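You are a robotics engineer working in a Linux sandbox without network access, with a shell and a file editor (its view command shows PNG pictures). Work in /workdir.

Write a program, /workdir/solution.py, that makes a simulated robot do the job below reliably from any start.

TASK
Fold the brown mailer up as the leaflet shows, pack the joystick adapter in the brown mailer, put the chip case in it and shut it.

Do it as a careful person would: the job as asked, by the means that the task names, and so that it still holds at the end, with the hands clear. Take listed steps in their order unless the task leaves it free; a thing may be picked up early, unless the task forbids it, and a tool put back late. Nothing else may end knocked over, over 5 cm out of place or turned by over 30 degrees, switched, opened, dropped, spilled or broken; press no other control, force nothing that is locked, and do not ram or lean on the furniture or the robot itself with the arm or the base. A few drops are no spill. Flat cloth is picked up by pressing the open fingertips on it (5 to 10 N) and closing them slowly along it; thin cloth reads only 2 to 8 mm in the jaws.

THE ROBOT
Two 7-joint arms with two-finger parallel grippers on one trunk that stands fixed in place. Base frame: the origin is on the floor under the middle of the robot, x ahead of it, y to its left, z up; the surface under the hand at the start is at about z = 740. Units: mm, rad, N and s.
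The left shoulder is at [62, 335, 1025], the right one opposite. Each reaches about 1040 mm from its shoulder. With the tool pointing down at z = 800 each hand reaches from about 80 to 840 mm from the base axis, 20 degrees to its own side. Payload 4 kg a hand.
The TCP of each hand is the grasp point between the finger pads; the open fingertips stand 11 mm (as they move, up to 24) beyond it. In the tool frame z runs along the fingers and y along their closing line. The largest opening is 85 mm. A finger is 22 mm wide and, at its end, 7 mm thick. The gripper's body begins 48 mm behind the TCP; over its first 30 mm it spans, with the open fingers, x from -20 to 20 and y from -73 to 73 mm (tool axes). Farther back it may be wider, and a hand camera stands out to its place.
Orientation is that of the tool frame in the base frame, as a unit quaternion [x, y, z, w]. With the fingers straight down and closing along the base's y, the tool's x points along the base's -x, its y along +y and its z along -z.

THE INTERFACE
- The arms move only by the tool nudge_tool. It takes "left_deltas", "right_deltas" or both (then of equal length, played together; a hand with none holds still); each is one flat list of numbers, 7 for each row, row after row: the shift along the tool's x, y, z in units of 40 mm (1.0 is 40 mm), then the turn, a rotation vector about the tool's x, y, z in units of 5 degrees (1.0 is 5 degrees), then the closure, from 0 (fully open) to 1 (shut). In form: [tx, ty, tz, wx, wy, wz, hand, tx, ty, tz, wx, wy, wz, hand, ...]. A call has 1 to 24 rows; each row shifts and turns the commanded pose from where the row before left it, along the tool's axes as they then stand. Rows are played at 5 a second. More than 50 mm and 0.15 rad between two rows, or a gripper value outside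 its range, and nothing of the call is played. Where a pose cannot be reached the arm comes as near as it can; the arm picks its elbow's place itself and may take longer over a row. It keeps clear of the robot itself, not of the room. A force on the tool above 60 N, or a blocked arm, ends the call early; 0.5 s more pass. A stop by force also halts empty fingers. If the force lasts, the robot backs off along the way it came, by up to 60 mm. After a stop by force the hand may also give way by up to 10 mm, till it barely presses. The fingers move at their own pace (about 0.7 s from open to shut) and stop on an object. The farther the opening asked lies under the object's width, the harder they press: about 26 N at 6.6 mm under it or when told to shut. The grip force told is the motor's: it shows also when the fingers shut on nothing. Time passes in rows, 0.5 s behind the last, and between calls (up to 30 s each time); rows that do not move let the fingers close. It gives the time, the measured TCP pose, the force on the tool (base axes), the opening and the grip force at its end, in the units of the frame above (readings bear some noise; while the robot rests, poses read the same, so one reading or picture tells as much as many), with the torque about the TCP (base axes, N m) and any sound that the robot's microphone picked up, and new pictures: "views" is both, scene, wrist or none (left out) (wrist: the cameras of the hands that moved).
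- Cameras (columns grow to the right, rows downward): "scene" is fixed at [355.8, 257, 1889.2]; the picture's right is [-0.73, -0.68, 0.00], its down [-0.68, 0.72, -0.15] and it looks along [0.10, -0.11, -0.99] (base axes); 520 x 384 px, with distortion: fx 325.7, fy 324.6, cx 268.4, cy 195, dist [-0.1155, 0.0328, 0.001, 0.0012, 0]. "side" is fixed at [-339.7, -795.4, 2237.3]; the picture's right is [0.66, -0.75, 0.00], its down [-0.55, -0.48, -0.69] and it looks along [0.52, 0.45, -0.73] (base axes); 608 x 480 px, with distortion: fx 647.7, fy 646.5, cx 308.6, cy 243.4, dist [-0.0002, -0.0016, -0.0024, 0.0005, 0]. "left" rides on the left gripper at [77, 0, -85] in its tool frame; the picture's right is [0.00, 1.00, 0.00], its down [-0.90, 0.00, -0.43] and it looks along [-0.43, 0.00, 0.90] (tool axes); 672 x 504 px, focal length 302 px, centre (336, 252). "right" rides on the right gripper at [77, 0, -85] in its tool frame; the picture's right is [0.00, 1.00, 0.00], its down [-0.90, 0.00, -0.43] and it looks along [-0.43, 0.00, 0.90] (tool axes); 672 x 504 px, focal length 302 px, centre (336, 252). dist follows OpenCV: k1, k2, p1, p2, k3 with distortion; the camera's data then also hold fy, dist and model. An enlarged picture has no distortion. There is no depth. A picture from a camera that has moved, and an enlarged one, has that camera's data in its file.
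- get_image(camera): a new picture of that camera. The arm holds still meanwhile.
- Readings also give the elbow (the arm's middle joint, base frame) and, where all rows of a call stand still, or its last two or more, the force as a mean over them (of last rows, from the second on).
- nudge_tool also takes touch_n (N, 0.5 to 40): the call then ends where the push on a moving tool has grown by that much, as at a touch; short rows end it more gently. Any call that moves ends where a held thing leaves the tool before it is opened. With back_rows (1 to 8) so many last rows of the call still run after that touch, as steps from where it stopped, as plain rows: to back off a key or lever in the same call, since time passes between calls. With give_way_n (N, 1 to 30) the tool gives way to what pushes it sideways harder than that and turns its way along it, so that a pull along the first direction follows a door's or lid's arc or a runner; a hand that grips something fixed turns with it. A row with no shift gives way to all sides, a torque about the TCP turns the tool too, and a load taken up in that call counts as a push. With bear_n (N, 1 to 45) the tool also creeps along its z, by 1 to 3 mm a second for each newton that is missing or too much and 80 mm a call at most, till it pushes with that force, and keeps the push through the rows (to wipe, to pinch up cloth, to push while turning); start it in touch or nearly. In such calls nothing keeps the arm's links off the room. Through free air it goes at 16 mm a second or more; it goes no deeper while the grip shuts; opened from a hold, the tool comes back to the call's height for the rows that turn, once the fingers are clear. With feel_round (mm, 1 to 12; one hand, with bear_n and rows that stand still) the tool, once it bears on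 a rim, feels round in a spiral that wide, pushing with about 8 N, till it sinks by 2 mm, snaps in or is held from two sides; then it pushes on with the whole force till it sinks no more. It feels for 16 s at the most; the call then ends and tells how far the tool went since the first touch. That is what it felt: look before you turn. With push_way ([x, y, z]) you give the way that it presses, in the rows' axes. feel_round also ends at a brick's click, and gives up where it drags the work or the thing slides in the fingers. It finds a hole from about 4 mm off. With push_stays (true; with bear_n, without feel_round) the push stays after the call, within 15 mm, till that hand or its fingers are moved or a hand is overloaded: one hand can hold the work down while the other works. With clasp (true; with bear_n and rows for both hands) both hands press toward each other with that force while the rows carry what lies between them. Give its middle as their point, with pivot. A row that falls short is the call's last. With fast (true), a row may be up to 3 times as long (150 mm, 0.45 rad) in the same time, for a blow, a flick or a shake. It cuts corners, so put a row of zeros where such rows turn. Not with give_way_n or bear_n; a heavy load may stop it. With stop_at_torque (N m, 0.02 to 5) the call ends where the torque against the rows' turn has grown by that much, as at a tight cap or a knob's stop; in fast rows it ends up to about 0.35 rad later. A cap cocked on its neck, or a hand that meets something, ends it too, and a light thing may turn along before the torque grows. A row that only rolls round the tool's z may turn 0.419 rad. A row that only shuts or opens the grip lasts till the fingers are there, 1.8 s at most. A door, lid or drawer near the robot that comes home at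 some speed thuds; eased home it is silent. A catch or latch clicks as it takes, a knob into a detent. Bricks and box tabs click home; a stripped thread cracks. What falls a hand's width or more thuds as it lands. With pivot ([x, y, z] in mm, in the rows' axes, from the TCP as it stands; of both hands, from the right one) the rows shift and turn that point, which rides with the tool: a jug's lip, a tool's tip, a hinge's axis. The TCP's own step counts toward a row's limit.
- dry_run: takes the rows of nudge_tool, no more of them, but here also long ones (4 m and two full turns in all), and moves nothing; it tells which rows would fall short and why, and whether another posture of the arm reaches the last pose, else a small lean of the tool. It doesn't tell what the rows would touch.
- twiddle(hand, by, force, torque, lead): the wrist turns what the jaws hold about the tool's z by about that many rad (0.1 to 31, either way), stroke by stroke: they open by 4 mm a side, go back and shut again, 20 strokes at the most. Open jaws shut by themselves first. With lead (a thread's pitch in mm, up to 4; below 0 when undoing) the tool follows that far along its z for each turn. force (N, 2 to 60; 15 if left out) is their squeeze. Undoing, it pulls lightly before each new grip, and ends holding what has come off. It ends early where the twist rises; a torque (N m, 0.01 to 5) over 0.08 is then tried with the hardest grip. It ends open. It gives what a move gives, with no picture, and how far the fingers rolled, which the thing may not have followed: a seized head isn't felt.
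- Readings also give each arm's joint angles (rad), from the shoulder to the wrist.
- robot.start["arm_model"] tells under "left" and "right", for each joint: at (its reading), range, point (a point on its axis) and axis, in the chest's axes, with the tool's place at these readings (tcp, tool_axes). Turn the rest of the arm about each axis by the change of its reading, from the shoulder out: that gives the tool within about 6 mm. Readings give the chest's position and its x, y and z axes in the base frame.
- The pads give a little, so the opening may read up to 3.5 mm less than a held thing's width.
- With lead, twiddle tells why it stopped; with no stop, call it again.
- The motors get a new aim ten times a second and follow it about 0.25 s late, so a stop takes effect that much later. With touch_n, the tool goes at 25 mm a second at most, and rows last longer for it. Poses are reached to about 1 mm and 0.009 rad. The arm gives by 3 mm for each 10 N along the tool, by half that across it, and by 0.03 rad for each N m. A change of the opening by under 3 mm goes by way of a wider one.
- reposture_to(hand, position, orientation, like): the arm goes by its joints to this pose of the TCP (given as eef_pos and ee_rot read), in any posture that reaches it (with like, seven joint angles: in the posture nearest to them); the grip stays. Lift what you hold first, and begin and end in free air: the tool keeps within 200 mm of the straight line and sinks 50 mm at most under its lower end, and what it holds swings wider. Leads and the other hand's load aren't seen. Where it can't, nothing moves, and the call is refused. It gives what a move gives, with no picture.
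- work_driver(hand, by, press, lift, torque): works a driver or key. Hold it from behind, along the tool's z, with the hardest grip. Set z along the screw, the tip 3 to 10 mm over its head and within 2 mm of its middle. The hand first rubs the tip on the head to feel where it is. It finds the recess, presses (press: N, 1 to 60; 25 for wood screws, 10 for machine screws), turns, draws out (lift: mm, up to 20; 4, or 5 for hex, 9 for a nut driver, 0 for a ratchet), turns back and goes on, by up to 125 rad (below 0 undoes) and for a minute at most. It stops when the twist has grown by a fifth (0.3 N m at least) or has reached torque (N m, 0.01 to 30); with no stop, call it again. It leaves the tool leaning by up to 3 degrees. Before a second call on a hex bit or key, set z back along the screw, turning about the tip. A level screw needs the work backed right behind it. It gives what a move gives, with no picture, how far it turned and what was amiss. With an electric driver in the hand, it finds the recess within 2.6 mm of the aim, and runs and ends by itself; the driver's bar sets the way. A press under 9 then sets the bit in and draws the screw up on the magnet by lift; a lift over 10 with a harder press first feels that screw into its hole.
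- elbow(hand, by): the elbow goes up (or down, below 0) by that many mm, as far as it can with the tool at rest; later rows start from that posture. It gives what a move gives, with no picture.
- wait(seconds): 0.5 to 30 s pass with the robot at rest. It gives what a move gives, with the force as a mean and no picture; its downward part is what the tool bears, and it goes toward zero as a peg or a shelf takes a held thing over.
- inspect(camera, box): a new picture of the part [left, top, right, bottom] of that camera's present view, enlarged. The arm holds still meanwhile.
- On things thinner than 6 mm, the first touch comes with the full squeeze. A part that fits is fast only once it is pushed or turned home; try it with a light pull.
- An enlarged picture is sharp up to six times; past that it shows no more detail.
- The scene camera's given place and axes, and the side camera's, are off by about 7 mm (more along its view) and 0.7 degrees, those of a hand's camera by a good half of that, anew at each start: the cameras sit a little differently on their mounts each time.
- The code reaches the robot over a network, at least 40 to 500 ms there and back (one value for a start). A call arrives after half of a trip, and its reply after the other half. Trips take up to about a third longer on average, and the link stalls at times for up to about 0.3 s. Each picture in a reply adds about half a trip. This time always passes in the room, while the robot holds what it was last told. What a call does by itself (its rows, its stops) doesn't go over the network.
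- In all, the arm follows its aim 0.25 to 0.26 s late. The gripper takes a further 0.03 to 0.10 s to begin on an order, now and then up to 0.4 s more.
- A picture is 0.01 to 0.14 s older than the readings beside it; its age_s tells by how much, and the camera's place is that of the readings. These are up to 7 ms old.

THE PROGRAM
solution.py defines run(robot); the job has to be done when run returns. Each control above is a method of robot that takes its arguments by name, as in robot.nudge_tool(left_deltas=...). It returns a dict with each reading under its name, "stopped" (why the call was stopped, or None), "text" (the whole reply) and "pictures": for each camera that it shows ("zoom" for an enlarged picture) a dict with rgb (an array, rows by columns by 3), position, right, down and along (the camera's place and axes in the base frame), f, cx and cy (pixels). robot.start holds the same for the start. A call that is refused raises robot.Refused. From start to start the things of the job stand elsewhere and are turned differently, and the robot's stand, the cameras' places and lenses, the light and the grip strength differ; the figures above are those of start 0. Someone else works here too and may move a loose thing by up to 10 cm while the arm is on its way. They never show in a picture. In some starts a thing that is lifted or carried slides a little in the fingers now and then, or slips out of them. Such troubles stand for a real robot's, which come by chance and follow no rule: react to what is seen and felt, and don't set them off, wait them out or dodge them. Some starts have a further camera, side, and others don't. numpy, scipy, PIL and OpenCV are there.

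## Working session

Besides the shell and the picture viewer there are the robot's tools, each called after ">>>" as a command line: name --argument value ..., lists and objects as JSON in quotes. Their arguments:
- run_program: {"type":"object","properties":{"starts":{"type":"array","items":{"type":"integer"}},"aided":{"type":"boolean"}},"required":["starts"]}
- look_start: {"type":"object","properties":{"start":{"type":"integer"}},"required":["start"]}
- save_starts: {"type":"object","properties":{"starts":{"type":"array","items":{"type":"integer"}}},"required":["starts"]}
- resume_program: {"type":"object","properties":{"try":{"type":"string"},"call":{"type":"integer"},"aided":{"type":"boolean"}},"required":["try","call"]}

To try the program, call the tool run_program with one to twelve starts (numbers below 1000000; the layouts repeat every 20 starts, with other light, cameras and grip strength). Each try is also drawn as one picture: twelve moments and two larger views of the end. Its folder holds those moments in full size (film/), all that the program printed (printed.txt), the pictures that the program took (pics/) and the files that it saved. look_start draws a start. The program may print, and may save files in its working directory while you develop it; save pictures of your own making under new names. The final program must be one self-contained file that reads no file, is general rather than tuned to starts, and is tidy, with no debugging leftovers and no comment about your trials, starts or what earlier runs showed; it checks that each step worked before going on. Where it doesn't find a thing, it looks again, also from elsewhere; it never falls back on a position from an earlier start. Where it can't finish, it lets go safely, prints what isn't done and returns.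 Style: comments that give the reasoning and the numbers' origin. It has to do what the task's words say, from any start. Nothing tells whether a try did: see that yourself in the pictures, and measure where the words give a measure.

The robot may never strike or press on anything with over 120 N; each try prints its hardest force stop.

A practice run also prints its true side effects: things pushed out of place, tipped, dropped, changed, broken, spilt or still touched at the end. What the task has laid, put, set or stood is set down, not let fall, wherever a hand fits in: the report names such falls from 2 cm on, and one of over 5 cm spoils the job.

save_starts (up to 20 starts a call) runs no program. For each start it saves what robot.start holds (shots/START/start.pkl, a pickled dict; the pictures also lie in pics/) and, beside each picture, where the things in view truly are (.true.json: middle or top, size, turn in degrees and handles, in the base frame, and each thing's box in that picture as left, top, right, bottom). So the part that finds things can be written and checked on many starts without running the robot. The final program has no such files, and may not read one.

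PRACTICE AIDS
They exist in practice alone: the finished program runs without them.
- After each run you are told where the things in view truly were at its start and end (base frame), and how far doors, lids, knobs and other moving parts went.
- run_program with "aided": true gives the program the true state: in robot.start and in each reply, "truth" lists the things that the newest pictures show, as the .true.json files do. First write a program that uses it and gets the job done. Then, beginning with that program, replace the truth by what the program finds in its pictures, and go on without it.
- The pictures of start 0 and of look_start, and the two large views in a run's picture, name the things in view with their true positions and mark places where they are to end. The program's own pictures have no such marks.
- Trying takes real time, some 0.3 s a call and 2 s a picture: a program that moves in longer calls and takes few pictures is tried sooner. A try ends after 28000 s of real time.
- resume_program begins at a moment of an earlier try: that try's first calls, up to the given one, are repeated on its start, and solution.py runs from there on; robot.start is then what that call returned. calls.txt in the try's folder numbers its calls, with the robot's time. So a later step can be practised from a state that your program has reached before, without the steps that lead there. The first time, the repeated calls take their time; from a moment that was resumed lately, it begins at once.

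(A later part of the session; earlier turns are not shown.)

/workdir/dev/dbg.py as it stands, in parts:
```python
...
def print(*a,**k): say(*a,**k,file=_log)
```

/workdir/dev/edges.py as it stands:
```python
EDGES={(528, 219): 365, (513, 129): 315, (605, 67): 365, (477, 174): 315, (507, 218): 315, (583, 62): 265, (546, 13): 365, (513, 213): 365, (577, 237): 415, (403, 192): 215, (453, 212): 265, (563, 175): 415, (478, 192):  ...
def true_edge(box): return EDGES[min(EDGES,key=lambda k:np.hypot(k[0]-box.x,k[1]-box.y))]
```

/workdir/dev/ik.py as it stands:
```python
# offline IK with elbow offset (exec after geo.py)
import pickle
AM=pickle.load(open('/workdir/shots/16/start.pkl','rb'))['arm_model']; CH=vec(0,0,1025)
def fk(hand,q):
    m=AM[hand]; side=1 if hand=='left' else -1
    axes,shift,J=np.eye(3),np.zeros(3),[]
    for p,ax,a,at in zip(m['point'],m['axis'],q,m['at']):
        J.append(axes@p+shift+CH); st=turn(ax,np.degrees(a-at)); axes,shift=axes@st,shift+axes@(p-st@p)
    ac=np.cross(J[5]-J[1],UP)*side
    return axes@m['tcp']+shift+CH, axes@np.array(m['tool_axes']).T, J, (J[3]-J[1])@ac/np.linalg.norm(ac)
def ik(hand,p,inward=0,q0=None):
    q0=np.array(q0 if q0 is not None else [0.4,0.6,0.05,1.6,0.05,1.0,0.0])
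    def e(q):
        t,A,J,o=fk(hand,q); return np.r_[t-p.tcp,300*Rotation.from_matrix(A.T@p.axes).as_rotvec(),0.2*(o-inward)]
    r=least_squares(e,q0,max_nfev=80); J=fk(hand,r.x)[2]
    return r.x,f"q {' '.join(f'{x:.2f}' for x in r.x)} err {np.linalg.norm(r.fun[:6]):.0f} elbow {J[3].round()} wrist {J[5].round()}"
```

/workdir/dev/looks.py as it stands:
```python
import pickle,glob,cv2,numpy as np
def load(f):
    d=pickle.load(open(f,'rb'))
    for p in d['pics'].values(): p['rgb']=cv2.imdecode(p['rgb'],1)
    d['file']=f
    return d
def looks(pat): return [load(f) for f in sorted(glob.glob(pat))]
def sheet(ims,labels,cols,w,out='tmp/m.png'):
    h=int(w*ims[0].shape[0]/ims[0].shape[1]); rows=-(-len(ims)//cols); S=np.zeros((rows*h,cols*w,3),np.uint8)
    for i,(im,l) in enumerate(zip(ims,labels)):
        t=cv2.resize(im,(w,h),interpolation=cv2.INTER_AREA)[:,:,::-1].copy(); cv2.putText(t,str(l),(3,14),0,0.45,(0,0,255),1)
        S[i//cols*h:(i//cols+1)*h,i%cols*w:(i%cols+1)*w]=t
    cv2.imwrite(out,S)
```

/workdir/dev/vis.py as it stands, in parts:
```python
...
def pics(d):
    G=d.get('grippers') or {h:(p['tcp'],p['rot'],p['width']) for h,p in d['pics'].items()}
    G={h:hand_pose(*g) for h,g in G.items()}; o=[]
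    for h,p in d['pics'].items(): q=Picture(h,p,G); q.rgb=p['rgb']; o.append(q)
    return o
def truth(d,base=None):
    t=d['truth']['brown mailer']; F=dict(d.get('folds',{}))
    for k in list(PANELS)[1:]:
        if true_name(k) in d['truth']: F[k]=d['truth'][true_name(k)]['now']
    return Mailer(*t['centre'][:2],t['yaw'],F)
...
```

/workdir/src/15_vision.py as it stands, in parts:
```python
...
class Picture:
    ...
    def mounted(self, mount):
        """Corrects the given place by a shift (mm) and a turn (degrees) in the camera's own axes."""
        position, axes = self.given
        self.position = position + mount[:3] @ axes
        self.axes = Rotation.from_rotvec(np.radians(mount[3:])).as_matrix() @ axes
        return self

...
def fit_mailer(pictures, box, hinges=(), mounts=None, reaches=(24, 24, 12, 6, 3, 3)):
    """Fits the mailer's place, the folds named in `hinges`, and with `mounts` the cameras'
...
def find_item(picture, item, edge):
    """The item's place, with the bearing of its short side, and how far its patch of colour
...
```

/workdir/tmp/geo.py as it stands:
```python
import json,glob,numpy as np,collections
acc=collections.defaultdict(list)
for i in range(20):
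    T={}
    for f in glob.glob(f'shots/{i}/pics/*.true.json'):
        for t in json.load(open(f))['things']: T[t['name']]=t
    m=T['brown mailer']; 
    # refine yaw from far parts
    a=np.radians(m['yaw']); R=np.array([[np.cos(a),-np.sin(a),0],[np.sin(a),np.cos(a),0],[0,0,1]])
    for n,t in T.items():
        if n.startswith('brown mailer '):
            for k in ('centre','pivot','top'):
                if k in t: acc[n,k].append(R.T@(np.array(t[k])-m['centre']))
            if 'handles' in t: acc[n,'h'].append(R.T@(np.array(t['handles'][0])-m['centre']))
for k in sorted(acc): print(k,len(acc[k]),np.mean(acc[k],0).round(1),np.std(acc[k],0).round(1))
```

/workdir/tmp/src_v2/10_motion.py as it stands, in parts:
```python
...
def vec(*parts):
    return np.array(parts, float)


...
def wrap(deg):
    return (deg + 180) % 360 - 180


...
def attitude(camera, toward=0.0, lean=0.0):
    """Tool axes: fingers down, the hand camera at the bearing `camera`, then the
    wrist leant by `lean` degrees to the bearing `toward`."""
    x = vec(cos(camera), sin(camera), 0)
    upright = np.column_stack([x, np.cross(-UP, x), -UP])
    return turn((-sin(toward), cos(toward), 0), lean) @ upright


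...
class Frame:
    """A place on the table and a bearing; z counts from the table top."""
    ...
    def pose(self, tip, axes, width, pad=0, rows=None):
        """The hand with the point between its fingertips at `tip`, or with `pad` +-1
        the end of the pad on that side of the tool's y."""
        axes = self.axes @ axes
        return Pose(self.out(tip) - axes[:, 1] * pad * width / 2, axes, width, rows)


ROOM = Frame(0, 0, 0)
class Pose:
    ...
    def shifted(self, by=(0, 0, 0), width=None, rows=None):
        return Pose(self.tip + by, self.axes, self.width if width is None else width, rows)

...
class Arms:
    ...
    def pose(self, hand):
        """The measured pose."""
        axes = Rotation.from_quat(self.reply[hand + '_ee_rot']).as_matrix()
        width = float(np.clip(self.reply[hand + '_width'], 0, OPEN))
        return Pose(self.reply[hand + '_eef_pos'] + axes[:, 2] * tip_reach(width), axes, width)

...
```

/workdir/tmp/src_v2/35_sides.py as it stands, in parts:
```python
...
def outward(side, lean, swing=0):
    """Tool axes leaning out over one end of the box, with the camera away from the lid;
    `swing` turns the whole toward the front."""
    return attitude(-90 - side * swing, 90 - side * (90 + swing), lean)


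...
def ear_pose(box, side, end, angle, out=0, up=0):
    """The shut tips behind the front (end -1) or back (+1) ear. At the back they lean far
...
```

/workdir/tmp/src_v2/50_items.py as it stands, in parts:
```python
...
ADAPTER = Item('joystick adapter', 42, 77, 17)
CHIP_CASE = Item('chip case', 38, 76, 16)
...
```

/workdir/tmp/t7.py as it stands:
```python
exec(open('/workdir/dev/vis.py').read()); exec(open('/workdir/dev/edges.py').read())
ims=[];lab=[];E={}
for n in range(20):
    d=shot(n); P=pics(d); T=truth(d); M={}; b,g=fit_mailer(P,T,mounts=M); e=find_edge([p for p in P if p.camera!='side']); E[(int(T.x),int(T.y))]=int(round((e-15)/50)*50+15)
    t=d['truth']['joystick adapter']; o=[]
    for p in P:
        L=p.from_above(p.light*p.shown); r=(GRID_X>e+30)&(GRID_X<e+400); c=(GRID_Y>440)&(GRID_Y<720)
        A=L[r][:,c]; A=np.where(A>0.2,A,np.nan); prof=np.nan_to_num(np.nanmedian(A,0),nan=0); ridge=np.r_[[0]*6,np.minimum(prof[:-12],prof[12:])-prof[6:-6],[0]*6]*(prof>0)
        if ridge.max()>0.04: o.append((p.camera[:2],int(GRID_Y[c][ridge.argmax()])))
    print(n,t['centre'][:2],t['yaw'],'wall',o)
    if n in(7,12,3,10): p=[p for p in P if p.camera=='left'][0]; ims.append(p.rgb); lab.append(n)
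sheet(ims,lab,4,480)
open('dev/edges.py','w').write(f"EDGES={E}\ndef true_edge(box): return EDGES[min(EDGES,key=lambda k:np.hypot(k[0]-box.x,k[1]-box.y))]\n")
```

View /workdir/tmp/m.png

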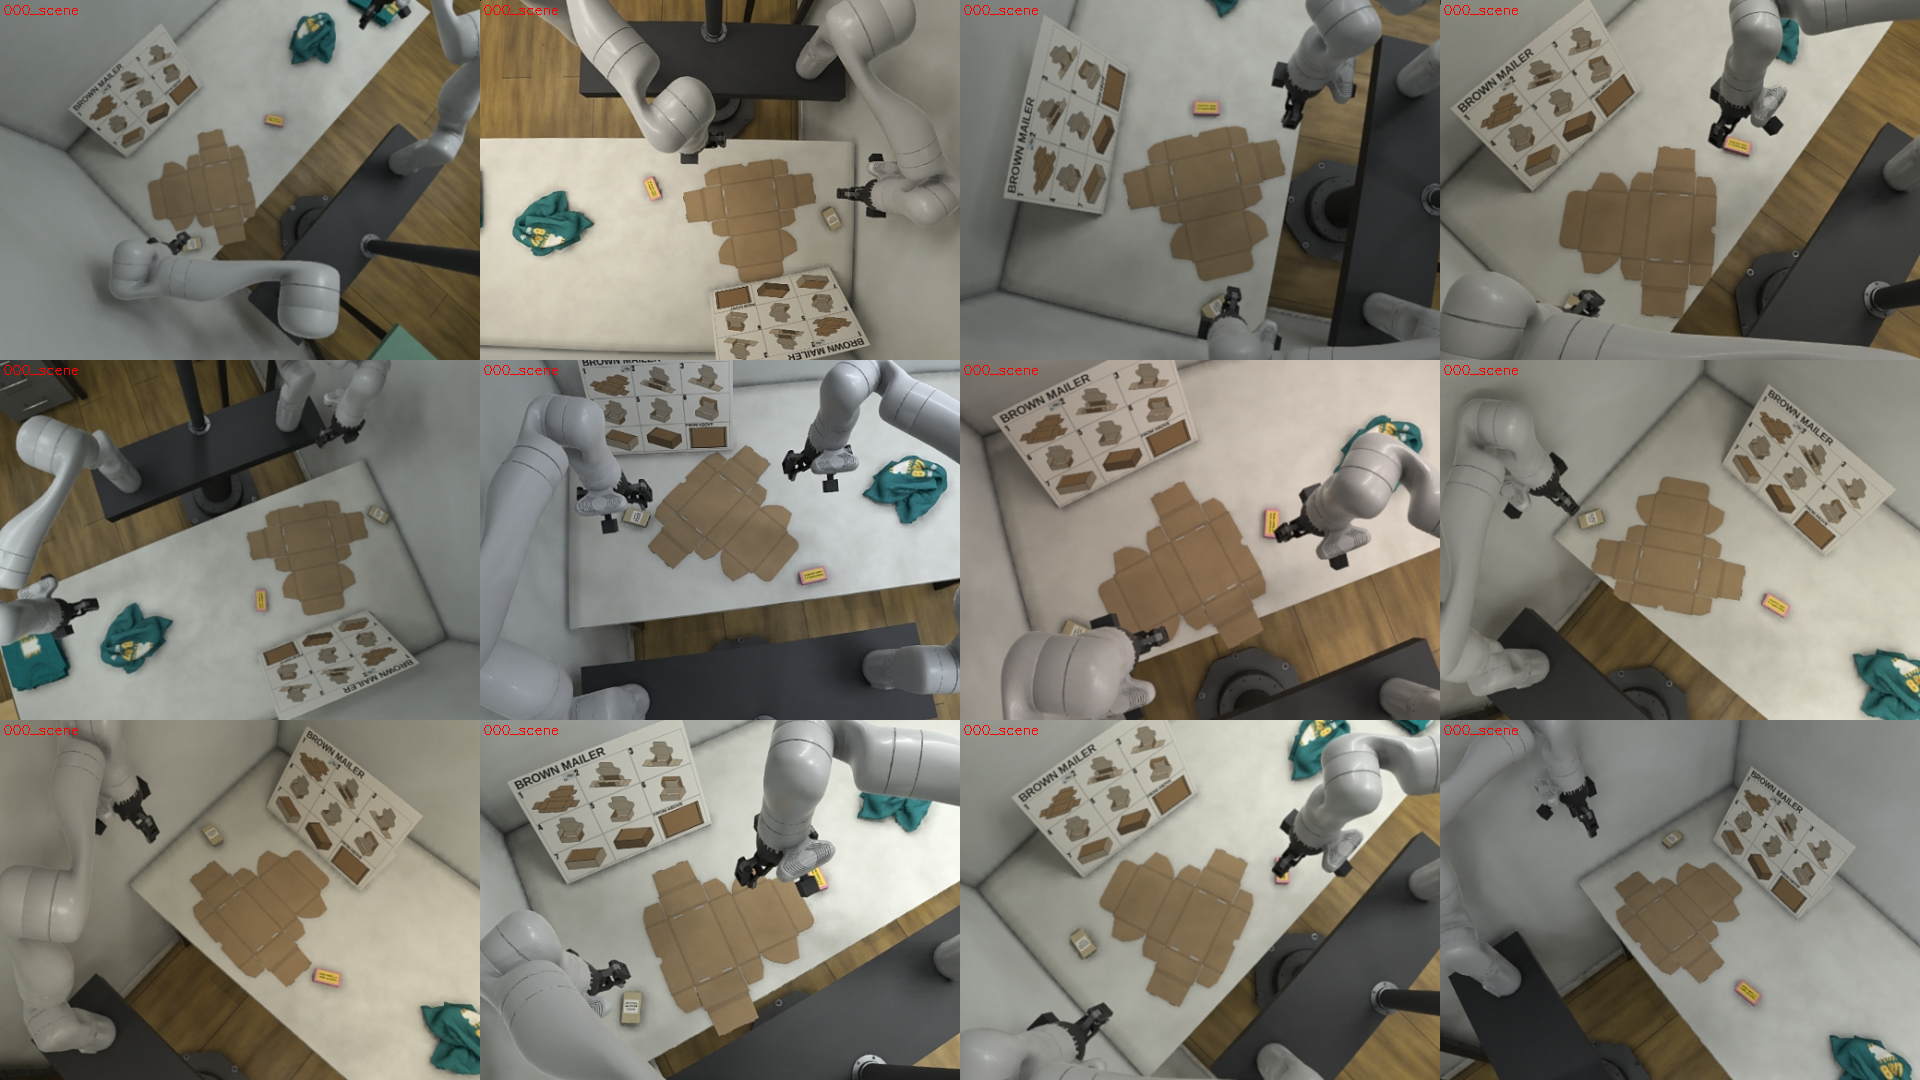

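```bash
cd /workdir && cut -c1-170 runs/046_start9/log.txt | tail -52; python3 -c "
import json
for t in json.load(open('shots/4/pics/000_scene.true.json'))['things']: print(t if 'mailer ' not in t['name'] else t['name'])
"
```

```text
#150 pack 398s r [-29.    1.1  15.6] d[ 0.6 -0.9 -0.9] e0 F[ 0.7 -0.9 -0.4] w37.8 ey-182   
#151 set_down 401s r [-30.2   1.9   7.6] d[-0.6 -0.1  4.1] e0 F[-0.3 -0.2  1.3] w37.8 ey-180  stopped in row 9 (right hand): the force on the tool changed by as muc 
#152 set_down 404s r [-22.2   1.   95.8] d[ 2.1 -0.9  0.6] e0 F[-0.6  0.2  0.2] w43.6 ey-201   
#153 pack 405s r [-41.1 -24.8 101.2] d[-1.7  0.2 -1.2] e0 F[ 0.3 -0.2  0.3] w42.9 ey-209   
@24 inside [-31.   3.  11.]
#155 watch 407s r [-188.   -69.5  133.3] d[2.  0.5 3.3] e0 F[ 0.2  0.5 -0.8] w0.0 ey-376   
@25 407s 457,-136,90    T  M[0. 0. 1.] y0.0 t0 lW=1 lbe=90 lfe=90 liw=97 low=90 lwt=83 rW=1 rbe=90 rfe=90 riw=95 row=90 rwt=84
#157 take_wall 411s r [-45.8 -56.   76.5] d[-0.8  0.5 -3.5] e0 F[-0.3 -0.   0.4] w34.1 ey-160   
#158 take_wall 414s r [-45.9 -57.   28. ] d[-0.9 -0.5 -0. ] e0 F[ 0.   0.2 -0. ] w2.7 ey-155   
#159 carry 416s r [-39.7 -54.6  29.2] d[-0.7 -0.1  1.2] e0 F[-0.3 -0.4  0.6] w2.7 ey-154   
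#160 watch 417s l [195.3 -68.7 129.5] d[-0.7 -0.7 -0.5] e0 F[-0.7  0.5 -0.4] w0.0 ey212   
@26 417s 455,-130,90    T  M[-1. -0.  3.] y0.0 t0 bw=87 fw=90 l=-11 lbe=90 lfe=90 liw=97 low=90 lwt=83 rfe=90 riw=95 row=90 rwt=84
#162 crease_tuck 422s l [174.2  69.3 197.8] d[-0.8 -1.   0.7] e0 F[ 0.1 -0.4  0.5] w60.4 ey372   
#164 crease_tuck 426s l [ 62.3  70.  199.1] d[-1.7 -0.3  2. ] e0 F[0.4 0.7 0.5] w3.4 ey244   
#165 crease_tuck 430s l [ 63.2  43.9 165.8] d[-0.8 -0.6  0.4] e1 F[-1.5 -0.7  3.5] w3.4 ey283   
#166 crease_tuck 434s l [175.2  52.9 187.6] d[ 0.2  2.4 -1. ] e0 F[ 0.  -0.5  0.1] w29.9 ey339   
#167 crease_wing 439s l [170.6  98.  119.6] d[ 1.8 -2.1 -0.4] e0 F[1.2 0.5 0.8] w0.1 J4=2.36 ey286   
#168 crease_wing 442s l [ 89.7  24.2 108.5] d[-0.3 -0.6 -0.5] e0 F[ 2.   1.1 -0.8] w0.1 ey241   
#169 crease_wing 447s l [ 45.7  44.9 108.4] d[-0.4 -0.1  2.1] e0 F[ 1.  -1.1  0.1] w0.1 ey214   
#170 crease_wing 449s l [166.5  32.8 126.1] d[ 1.   1.4 -2. ] e0 F[ 0.1  0.5 -0.2] w0.1 ey284   
#171 watch 452s l [190.1 -70.3 130.8] d[ 0.1 -0.3  0.8] e0 F[0.6 0.7 1.2] w0.1 ey170   
@27 452s 455,-131,90    T  M[0. 0. 3.] y0.0 t1 bw=91 fw=89 l=-12 lW=1 lbe=90 lfe=90 liw=97 low=90 lwt=83 rfe=90 riw=95 rwt=84
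#173 let_go 457s r [-190.6  -71.1  129.7] d[-0.6 -1.1 -0.3] e1 F[-0.1 -0.3  0. ] w0.0 ey-381   
#174 take_wall 460s l [ 42.3 -58.   81.8] d[-2.7 -1.5  1.8] e0 F[0.4 0.4 0.4] w34.4 ey-1   
#175 take_wall 463s l [ 47.4 -55.9  26.4] d[ 2.4  0.6 -1.6] e0 F[-0.8  0.3  0.4] w3.2 ey-15   
#176 carry 466s l [166.2 -57.2  27.7] d[ 0.2 -0.7 -0.3] e0 F[-0.1  1.2 -1. ] w2.7 ey17   
#177 watch 467s r [-66.9 -70.6 131. ] d[ 2.1 -0.6  1. ] e1 F[-0.5 -0.4 -0.1] w0.0 ey-323   
@28 467s 455,-10,90    T  M[-1. -1.  2.] y0.0 t1 bw=91 fw=89 l=-11 lfe=90 liw=97 lwt=83 rW=88 rbe=90 rfe=90 riw=95 row=90 rwt=84
#179 crease_wing 470s r [-171.6  103.3  116.2] d[-2.8  3.2 -3.8] e0 F[0.1 0.4 0. ] w0.0 ey-532   
#180 crease_wing 473s r [-88.9  25.1 111.2] d[1.1 0.3 2.2] e0 F[-1.3  1.5 -0.6] w0.0 ey-477   
#181 crease_wing 478s r [-46.6  41.9 106.4] d[-0.6 -3.1  0. ] e0 F[-0.8 -0.8  0.1] w0.0 ey-442   
#182 crease_wing 480s r [-165.5   31.2  128.5] d[ 0.1 -0.2  0.3] e0 F[-0.2  0.7 -0.6] w0.0 ey-506   
#183 let_go 484s l [189.6 -68.9 129.7] d[-0.4  1.1 -0.3] e0 F[ 0.5 -1.1  0.3] w0.0 ey236   
#184 watch 486s r [-188.5  -69.4  130.5] d[1.5 0.6 0.5] e0 F[-0.   0.3  0.6] w0.0 ey-334   
@29 486s 456,-11,90    T  M[0. 0. 1.] y0.0 t0 lW=89 lbe=90 lfe=90 liw=97 low=90 lwt=83 rW=88 rbe=90 rfe=90 riw=95 row=90 rwt=84
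#186 shut_lid 492s l [95.2 -2.5 61.6] d[-1.8 -2.5  6.9] e1 F[ 2.4  1.3 13.6] w50.8 ey173   
#187 press 493s l [95.2 -2.7 61.5] d[-1.8 -2.7  8.6] e1 F[ 1.1  1.5 18.8] w51.2 ey170   
#188 shut_lid 498s r [-31.3  74.8 220. ] d[-1.3  1.3 -1.2] e0 F[-0.   0.2 -0.2] w85.0 ey-272   
#189 shut_lid 502s r [-30.3 -25.6 152.4] d[-0.3 -0.2  1.5] e1 F[1.1 2.7 1.9] w85.0 ey-171   
#190 shut_lid 506s r [-30.4 -26.7 107.3] d[-0.4 -4.4  4.2] e1 F[ 1.2 -4.8  3.6] w33.1 ey-263   
#191 shut_lid 508s r [-30.5 -33.4  89.1] d[-0.5 -3.3  3.5] e1 F[-0.7 -2.7  2.5] w33.1 ey-248   
#192 shut_lid 512s r [-30.4 -57.8  50.7] d[-0.4 -2.1  1.2] e0 F[-1.2 -1.6  3. ] w69.9 ey-251   
#193 press 513s r [-30.3 -57.8  50.4] d[-0.3 -2.1  2.6] e0 F[-1.3 -1.   4.6] w70.4 ey-254   
#194 press 514s r [-30.2 -57.4  50.2] d[-0.2 -1.7  3.3] e1 F[-2.  -1.6  6. ] w70.8 ey-254   
#195 shut_lid 521s l [95.2 -3.  61.1]  F[ 1.5  1.3 17. ] w50.6 ey170   
#195 shut_lid 521s r [-30.3 -57.3  50.1]  F[-1.  -0.8  6. ] w70.8 ey-254   
#196 shut_lid 522s r [-29.6 -57.3  65.6] d[  0.4  -1.5 -51.3] e0 F[ 1.  -0.3  0.9] w69.9 ey-254  stopped in row 3 (left hand): the held thing left the tool; the comman 
#196 shut_lid 522s l [96.4 -1.2 67.6] d[ -0.6  -1.2 -15.3] e1 F[-0.8  0.9  0.8] w50.5 ey168  stopped in row 3 (left hand): the held thing left the tool; the comman 
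#197 watch 526s l [188.5 -70.7 130.1] d[-1.5 -0.7  0.1] e0 F[-1.1  0.1  0.2] w0.2 ey233   
@30 526s 456,-11,90    T  M[-1. -0.  1.] y0.0 t0 bw=91 fw=89 l=91 lW=89 lbe=90 lfe=90 liw=97 low=90 lwt=83 rW=89 rfe=90 tf=88
#199 watch 530s r [-189.5  -69.4  129.4] d[ 0.5  0.6 -0.6] e0 F[0.2 0.3 0.3] w0.0 ey-386   
@31 530s 456,-12,90    T  M[0. 0. 1.] y0.0 t0 lW=89 lbe=90 lfe=90 liw=97 low=90 lwt=83 rW=89 rbe=90 rfe=90 riw=95 row=90 rwt=84
{'name': 'brown mailer', 'centre': [507.0, 218.0, 741.0], 'size': [186.0, 113.0, 3.0], 'yaw': -101.0, 'tilt': 0, 'foot_top_z': [740.0, 743.0], 'box': [304, 166, 364, 209]}
{'name': 'joystick adapter', 'centre': [540.0, 497.0, 748.0], 'size': [42.0, 77.0, 17.0], 'yaw': 127.0, 'tilt': 0, 'foot_top_z': [740.0, 757.0], 'box': [397, 155, 422, 175]}
brown mailer inside
{'name': 'chip case', 'centre': [657.0, -33.0, 748.0], 'size': [38.0, 76.0, 16.0], 'yaw': 71.0, 'tilt': 0, 'foot_top_z': [740.0, 756.0], 'box': [276, 244, 289, 269]}
brown mailer left front ear
brown mailer front wall
{'name': 'teal club t-shirt', 'centre': [618.0, -507.0, 766.0], 'corners': [[497.0, -452.0, 747.0], [626.0, -632.0, 751.0], [718.0, -563.0, 743.0], [605.0, -349.0, 742.0]], 'top_z': 815.0, 'box': [107, 258, 188, 337]}
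brown mailer left outer wall
brown mailer left wall top
brown mailer right front ear
brown mailer left inner wall
brown mailer right outer wall
brown mailer left back ear
brown mailer back wall
brown mailer right wall top
brown mailer right inner wall
```

```bash
cd /workdir && grep -rhoE "stopped in row.*" runs/0[0-4]*/printed.txt runs/*/calls.txt 2>/dev/null | sed -E 's/[0-9]+(\.[0-9]+)?/N/g' | cut -c1-330 | sort | uniq -c | sort -rn | head -14; head -c 600 runs/046_start9/calls.txt; echo; sed -i 's/^open(.dev\/edges.*//; s/print(n,t/print(n,e,np.round(d["grippers"]["left"][0]),np.round(d["grippers"]["right"][0]),int(T.x),int(T.y),int(T.yaw),t/' tmp/t7.py; python3 tmp/t7.py
```

```text
      4 stopped in row N (left hand): the arm was blocked (upper arm on someth 
      2 stopped in row N (right hand): the force on the tool changed by as much as was asked; the 
      2 stopped in row N (right hand): the force on the tool changed by as muc 
      2 stopped in row N (left hand): the held thing left the tool; the comman 
      1 stopped in row N (right hand): the force on the tool changed by as much as was asked; the  
      1 stopped in row N (left hand): the held thing left the tool; the comma 
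      1 stopped in row N (left hand): the force on the tool changed by as much as was asked; the c 
      1 stopped in row N (left hand): the force on the tool changed by as much 
1 0.2 s get_image
2 6.1 s nudge_tool
3 7.5 s nudge_tool
4 7.8 s get_image
5 11.9 s nudge_tool
6 14.3 s nudge_tool
7 16.7 s nudge_tool
8 19.6 s nudge_tool
9 25.3 s nudge_tool
10 28.7 s nudge_tool
11 31.7 s reposture_to
12 32.0 s get_image
13 32.5 s get_image
14 38.4 s nudge_tool
15 40.6 s nudge_tool
16 41.0 s get_image
17 41.5 s get_image
18 45.9 s nudge_tool
19 46.2 s get_image
20 46.8 s get_image
21 51.8 s nudge_tool
22 52.1 s get_image
23 52.6 s get_image
24 58.5 s nudge_tool
25 61.3 s nudge_tool
26 62.5 s nudge_tool
27 64.4 s nudge_tool
28 67.6 s nudge_tool
29 70.9 s nudge_tool
30 72.0 s nu
0 367.5 [ 454.  460. 1044.] [ 500. -510. 1036.] 528 219 -35 [461.0, 457.0] 143.0 wall [('sc', 545), ('le', 545), ('si', 547)]
1 317.5 [487. 394. 983.] [ 374.  -40. 1073.] 513 129 -81 [580.0, 409.0] -60.0 wall [('sc', 492), ('ri', 492), ('le', 492), ('si', 497)]
2 367.5 [493. 388. 987.] [ 454.  -75. 1044.] 605 67 25 [501.0, 410.0] 134.0 wall [('sc', 500), ('le', 497), ('si', 502)]
3 317.5 [ 424.  466. 1082.] [459. -29. 989.] 477 174 -57 [535.0, 485.0] 13.0 wall [('le', 550), ('si', 520)]
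4 315.0 [294. 353. 995.] [ 504. -500. 1076.] 507 218 -101 [540.0, 497.0] 127.0 wall [('sc', 550), ('le', 547), ('si', 552)]
5 262.5 [ 477.  260. 1022.] [ 515. -174. 1002.] 583 62 132 [564.0, 288.0] 157.0 wall [('sc', 502), ('le', 500), ('si', 502)]
6 367.5 [ 415.  199. 1082.] [ 510. -188.  995.] 546 13 8 [488.0, 382.0] 136.0 wall [('sc', 500), ('le', 500), ('si', 502)]
7 365.0 [ 435.  451. 1082.] [ 501. -508. 1046.] 513 213 -61 [478.0, 489.0] -122.0 wall [('sc', 550), ('le', 550), ('si', 555)]
8 415.0 [ 488.  502. 1082.] [ 500. -509. 1011.] 577 237 -97 [716.0, 511.0] -14.0 wall [('sc', 600), ('le', 600), ('si', 605)]
9 212.5 [346. 419. 988.] [ 374.   39. 1058.] 403 192 175 [339.0, 412.0] -120.0 wall [('ri', 550), ('le', 547), ('si', 550)]
10 267.5 [ 419.  522. 1082.] [ 376.  -10. 1015.] 453 212 -72 [646.0, 471.0] 82.0 wall [('sc', 597), ('ri', 462), ('le', 597), ('si', 602)]
11 417.5 [ 480.  401. 1082.] [ 476. -560. 1048.] 563 175 -88 [785.0, 424.0] 94.0 wall [('sc', 495), ('le', 495), ('si', 497)]
12 312.5 [ 423.  463. 1082.] [ 502. -504. 1014.] 478 192 -82 [472.0, 473.0] 98.0 wall [('sc', 550), ('le', 550), ('si', 552)]
13 215.0 [ 495.  302. 1023.] [ 521. -154. 1001.] 469 41 33 [519.0, 412.0] 4.0 wall [('sc', 500), ('le', 500), ('si', 502)]
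14 317.5 [ 425.  461. 1082.] [ 376.  -12. 1063.] 530 235 -110 [420.0, 450.0] -75.0 wall [('sc', 597), ('le', 597), ('si', 605)]
15 215.0 [502. 376. 999.] [459. -22. 972.] 380 136 -113 [553.0, 405.0] 142.0 wall [('sc', 492), ('le', 495), ('si', 497)]
16 315.0 [ 536.  332. 1013.] [ 534.  -99. 1018.] 478 65 -79 [417.0, 369.0] 88.0 wall [('sc', 462), ('le', 495)]
17 317.5 [522. 314. 980.] [ 436. -145. 1062.] 551 73 -28 [457.0, 336.0] -22.0 wall [('sc', 500), ('le', 497), ('si', 502)]
18 315.0 [ 497.  303. 1041.] [ 531. -118.  982.] 516 124 -31 [426.0, 334.0] 156.0 wall [('sc', 500), ('le', 500), ('si', 505)]
19 267.5 [ 458.  425. 1020.] [ 454.  -70. 1049.] 461 148 -39 [557.0, 463.0] 10.0 wall [('sc', 545), ('le', 545), ('si', 550)]/workdir/tmp/t7.py:8: RuntimeWarning: All-NaN slice encountered
  A=L[r][:,c]; A=np.where(A>0.2,A,np.nan); prof=np.nan_to_num(np.nanmedian(A,0),nan=0); ridge=np.r_[[0]*6,np.minimum(prof[:-12],prof[12:])-prof[6:-6],[0]*6]*(prof>0)
```

```bash
cd /workdir && cat > tmp/t8.py <<'E'
exec(open('/workdir/dev/geo.py').read()); exec(open('/workdir/dev/ik.py').read())
box=Frame(480,-60,90)
for name,p in [('ear',ear_pose(box,1,1,-30,20).shifted(vec(0,55,30))),('tuck',Frame(480,-130,90).pose((175,69,198),attitude(0,0,90),60)),('roll',Frame(480,-130,90).pose((219,0,42),outward(1,45),50)),('pick',ROOM.pose((540,497,55),attitude(-143,-90,15),60)),('pick',ROOM.pose((785,424,55),attitude(4,-90,15),60)),('pick',ROOM.pose((340,412,55),attitude(-30,-90,15),60))]:
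    for a,b in((-40,110),(20,110)):
        q0,s0=ik('left',p,a,[0.4,0.6,0.05,1.6,0.05,1.0,2.0 if p.tip[1]>490 else 0]); q1,s1=ik('left',p,b,q0)
        dev=np.array([fk('left',q0+(q1-q0)*s)[0]-p.tcp for s in np.linspace(0,1,11)])
        print(name,a,b,dev[5],s0[-52:],'|',s1)
E
python3 tmp/t8.py
cat > tmp/t9.py <<'E'
exec(open('/workdir/dev/vis.py').read()); exec(open('/workdir/dev/edges.py').read())
I={'joystick adapter':ADAPTER,'chip case':CHIP_CASE}; ims=[];lab=[]
for r in (0,5,9,11,13):
    L=looks(f'/workdir/runs/046_start{r}/look_*.pkl'); M={}
    C=[d for d in L if d['tag']=='box' and not d['folds']][-2:]
    fit_mailer(sum((pics(d) for d in C),[]),truth(C[-1]),mounts=M)
    for d in L:
        if d['tag']=='box' or d['name'] not in d['truth']: continue
        p=pics(d)[0]; t=d['truth'][d['name']]; o=[]
        for m in(np.zeros(6),M[p.camera]):
            f=find_item(p.mounted(m),I[d['name']],200)
            o.append('none' if f is None else f"d{vec(f[0].x,f[0].y)-t['centre'][:2]} {wrap(2*(f[0].yaw-t['yaw']))/2:.0f}deg e{f[1]:.0f} {f[2]}")
        if p.position[2]<960 and len(ims)<12 and (r!=0 or len(ims)<4): print(r,d['file'][-12:-4],d['name'][:4],f'h{p.position[2]-740:.0f}',*o,sep=' | '); ims.append(p.rgb); lab.append(f'{r} {d["tag"]}')
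sheet(ims,lab,4,400)
E
python3 tmp/t9.py
```

```text
ear -40 110 [-8.9  0.6 -9.1]  elbow [ 345.  380. 1330.] wrist [ 374.  341. 1020.] | q 0.35 0.81 0.53 2.32 -1.50 1.17 1.49 err 0 elbow [ 350.  230. 1313.] wrist [ 374.  341. 1020.]
ear 20 110 [-2.8  0.3 -3.1]  elbow [ 347.  320. 1332.] wrist [ 374.  341. 1020.] | q 0.35 0.81 0.53 2.32 -1.50 1.17 1.49 err 0 elbow [ 350.  230. 1313.] wrist [ 374.  341. 1020.]
tuck -40 110 [-2.5  0.6 -7.6] r 0 elbow [ 406.  413. 1250.] wrist [411. 373. 938.] | q 0.20 1.05 0.44 2.16 -1.53 1.95 0.03 err 0 elbow [ 420.  264. 1233.] wrist [411. 373. 938.]
tuck 20 110 [-0.5  0.5 -2.6] r 0 elbow [ 414.  354. 1252.] wrist [411. 373. 938.] | q 0.20 1.05 0.44 2.16 -1.53 1.95 0.03 err 0 elbow [ 420.  264. 1233.] wrist [411. 373. 938.]
roll -40 110 [-12.7   2.1 -13.6]  elbow [ 370.  366. 1307.] wrist [ 480.  323. 1016.] | q 0.37 0.88 0.53 1.97 -1.44 1.21 1.18 err 0 elbow [ 367.  216. 1289.] wrist [ 480.  323. 1016.]
roll 20 110 [-3.8  0.9 -4.7]  elbow [ 369.  306. 1309.] wrist [ 480.  323. 1016.] | q 0.37 0.88 0.53 1.97 -1.44 1.21 1.18 err 0 elbow [ 367.  216. 1289.] wrist [ 480.  323. 1016.]
pick -40 110 [-24.2  -5.1 -19.5]  elbow [ 324.  418. 1341.] wrist [ 540.  412. 1112.] | q 0.22 0.78 0.63 1.71 -0.27 0.71 2.94 err 0 elbow [ 353.  271. 1322.] wrist [ 540.  412. 1112.]
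pick 20 110 [-9.3 -0.8 -7.4]  elbow [ 334.  359. 1343.] wrist [ 540.  412. 1112.] | q 0.22 0.78 0.63 1.71 -0.27 0.71 2.94 err 0 elbow [ 353.  271. 1322.] wrist [ 540.  412. 1112.]
pick -40 110 [13.8 -1.5  7.9]  elbow [ 475.  378. 1080.] wrist [ 785.  339. 1112.] | q 0.18 1.47 -1.57 -0.41 1.86 1.59 0.18 err 6 elbow [ 473.  266. 1075.] wrist [ 777.  339. 1112.]
pick 20 110 [-17.6   4.1 -19. ]  elbow [ 471.  318. 1113.] wrist [ 785.  339. 1112.] | q 0.18 1.44 1.61 0.41 -1.30 1.63 0.19 err 6 elbow [ 473.  266. 1075.] wrist [ 777.  339. 1112.]
pick -40 110 [-33.3  -6.7 -13.3]  elbow [ 235.  370. 1406.] wrist [ 340.  327. 1112.] | q 0.59 0.51 0.78 2.39 -0.26 0.35 0.89 err 0 elbow [ 239.  220. 1390.] wrist [ 340.  327. 1112.]
pick 20 110 [-12.9  -1.6  -5.3]  elbow [ 234.  310. 1408.] wrist [ 340.  327. 1112.] | q 0.59 0.51 0.78 2.39 -0.26 0.35 0.89 err 0 elbow [ 239.  220. 1390.] wrist [ 340.  327. 1112.]
0 | _02_item | chip | h164 | d[-4.4 -6.1] -0deg e3 [41.3 75.2] | d[-2.3 -1.7] -0deg e5 [42.7 78.2]
0 | _19_item | joys | h157 | d[-1.4 -1.4] 1deg e5 [46.3 71.5] | d[-2.8 -4. ] 0deg e7 [45.  69.9]
0 | 0_inside | joys | h207 | d[-4.2  0.5] 0deg e5 [47.5 71.6] | d[-6.8  0.5] 0deg e5 [47.4 71.6]
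0 | _23_item | chip | h161 | none | none
5 | _02_item | chip | h149 | d[4. 0.] 0deg e7 [44.9 82.6] | d[0.6 0.3] -1deg e4 [42.1 77.4]
5 | _17_item | joys | h155 | d[-1.3  0.3] -0deg e5 [46.8 72.3] | d[ 0.4 -1.1] 0deg e6 [45.3 71. ]
5 | 8_inside | joys | h205 | d[-2.8 -2.5] 0deg e10 [47.4 66.7] | d[-2.8 -1.2] 0deg e10 [44.7 66.6]
5 | _21_item | chip | h149 | d[-2.  -2.5] 0deg e4 [42.2 79.7] | d[-2.   1.2] 0deg e2 [39.8 74.7]
5 | 2_inside | chip | h199 | d[-4.  -1.8] 0deg e8 [45.  84.4] | d[-4.  2.] 0deg e4 [42.3 79.4]
9 | _02_item | chip | h149 | d[-1.7  3.2] -0deg e8 [45.9 83.7] | d[-2.6  1. ] -0deg e5 [42.6 77.6]
9 | _17_item | joys | h153 | d[-2.5 -4.3] 1deg e7 [44.9 70. ] | d[1.1 0.2] 1deg e7 [44.9 69.9]
9 | _18_item | joys | h157 | d[-3.2 -5.2] 0deg e6 [42.6 70.8] | d[ 1.1 -0.7] -1deg e7 [42.4 70.3]
```

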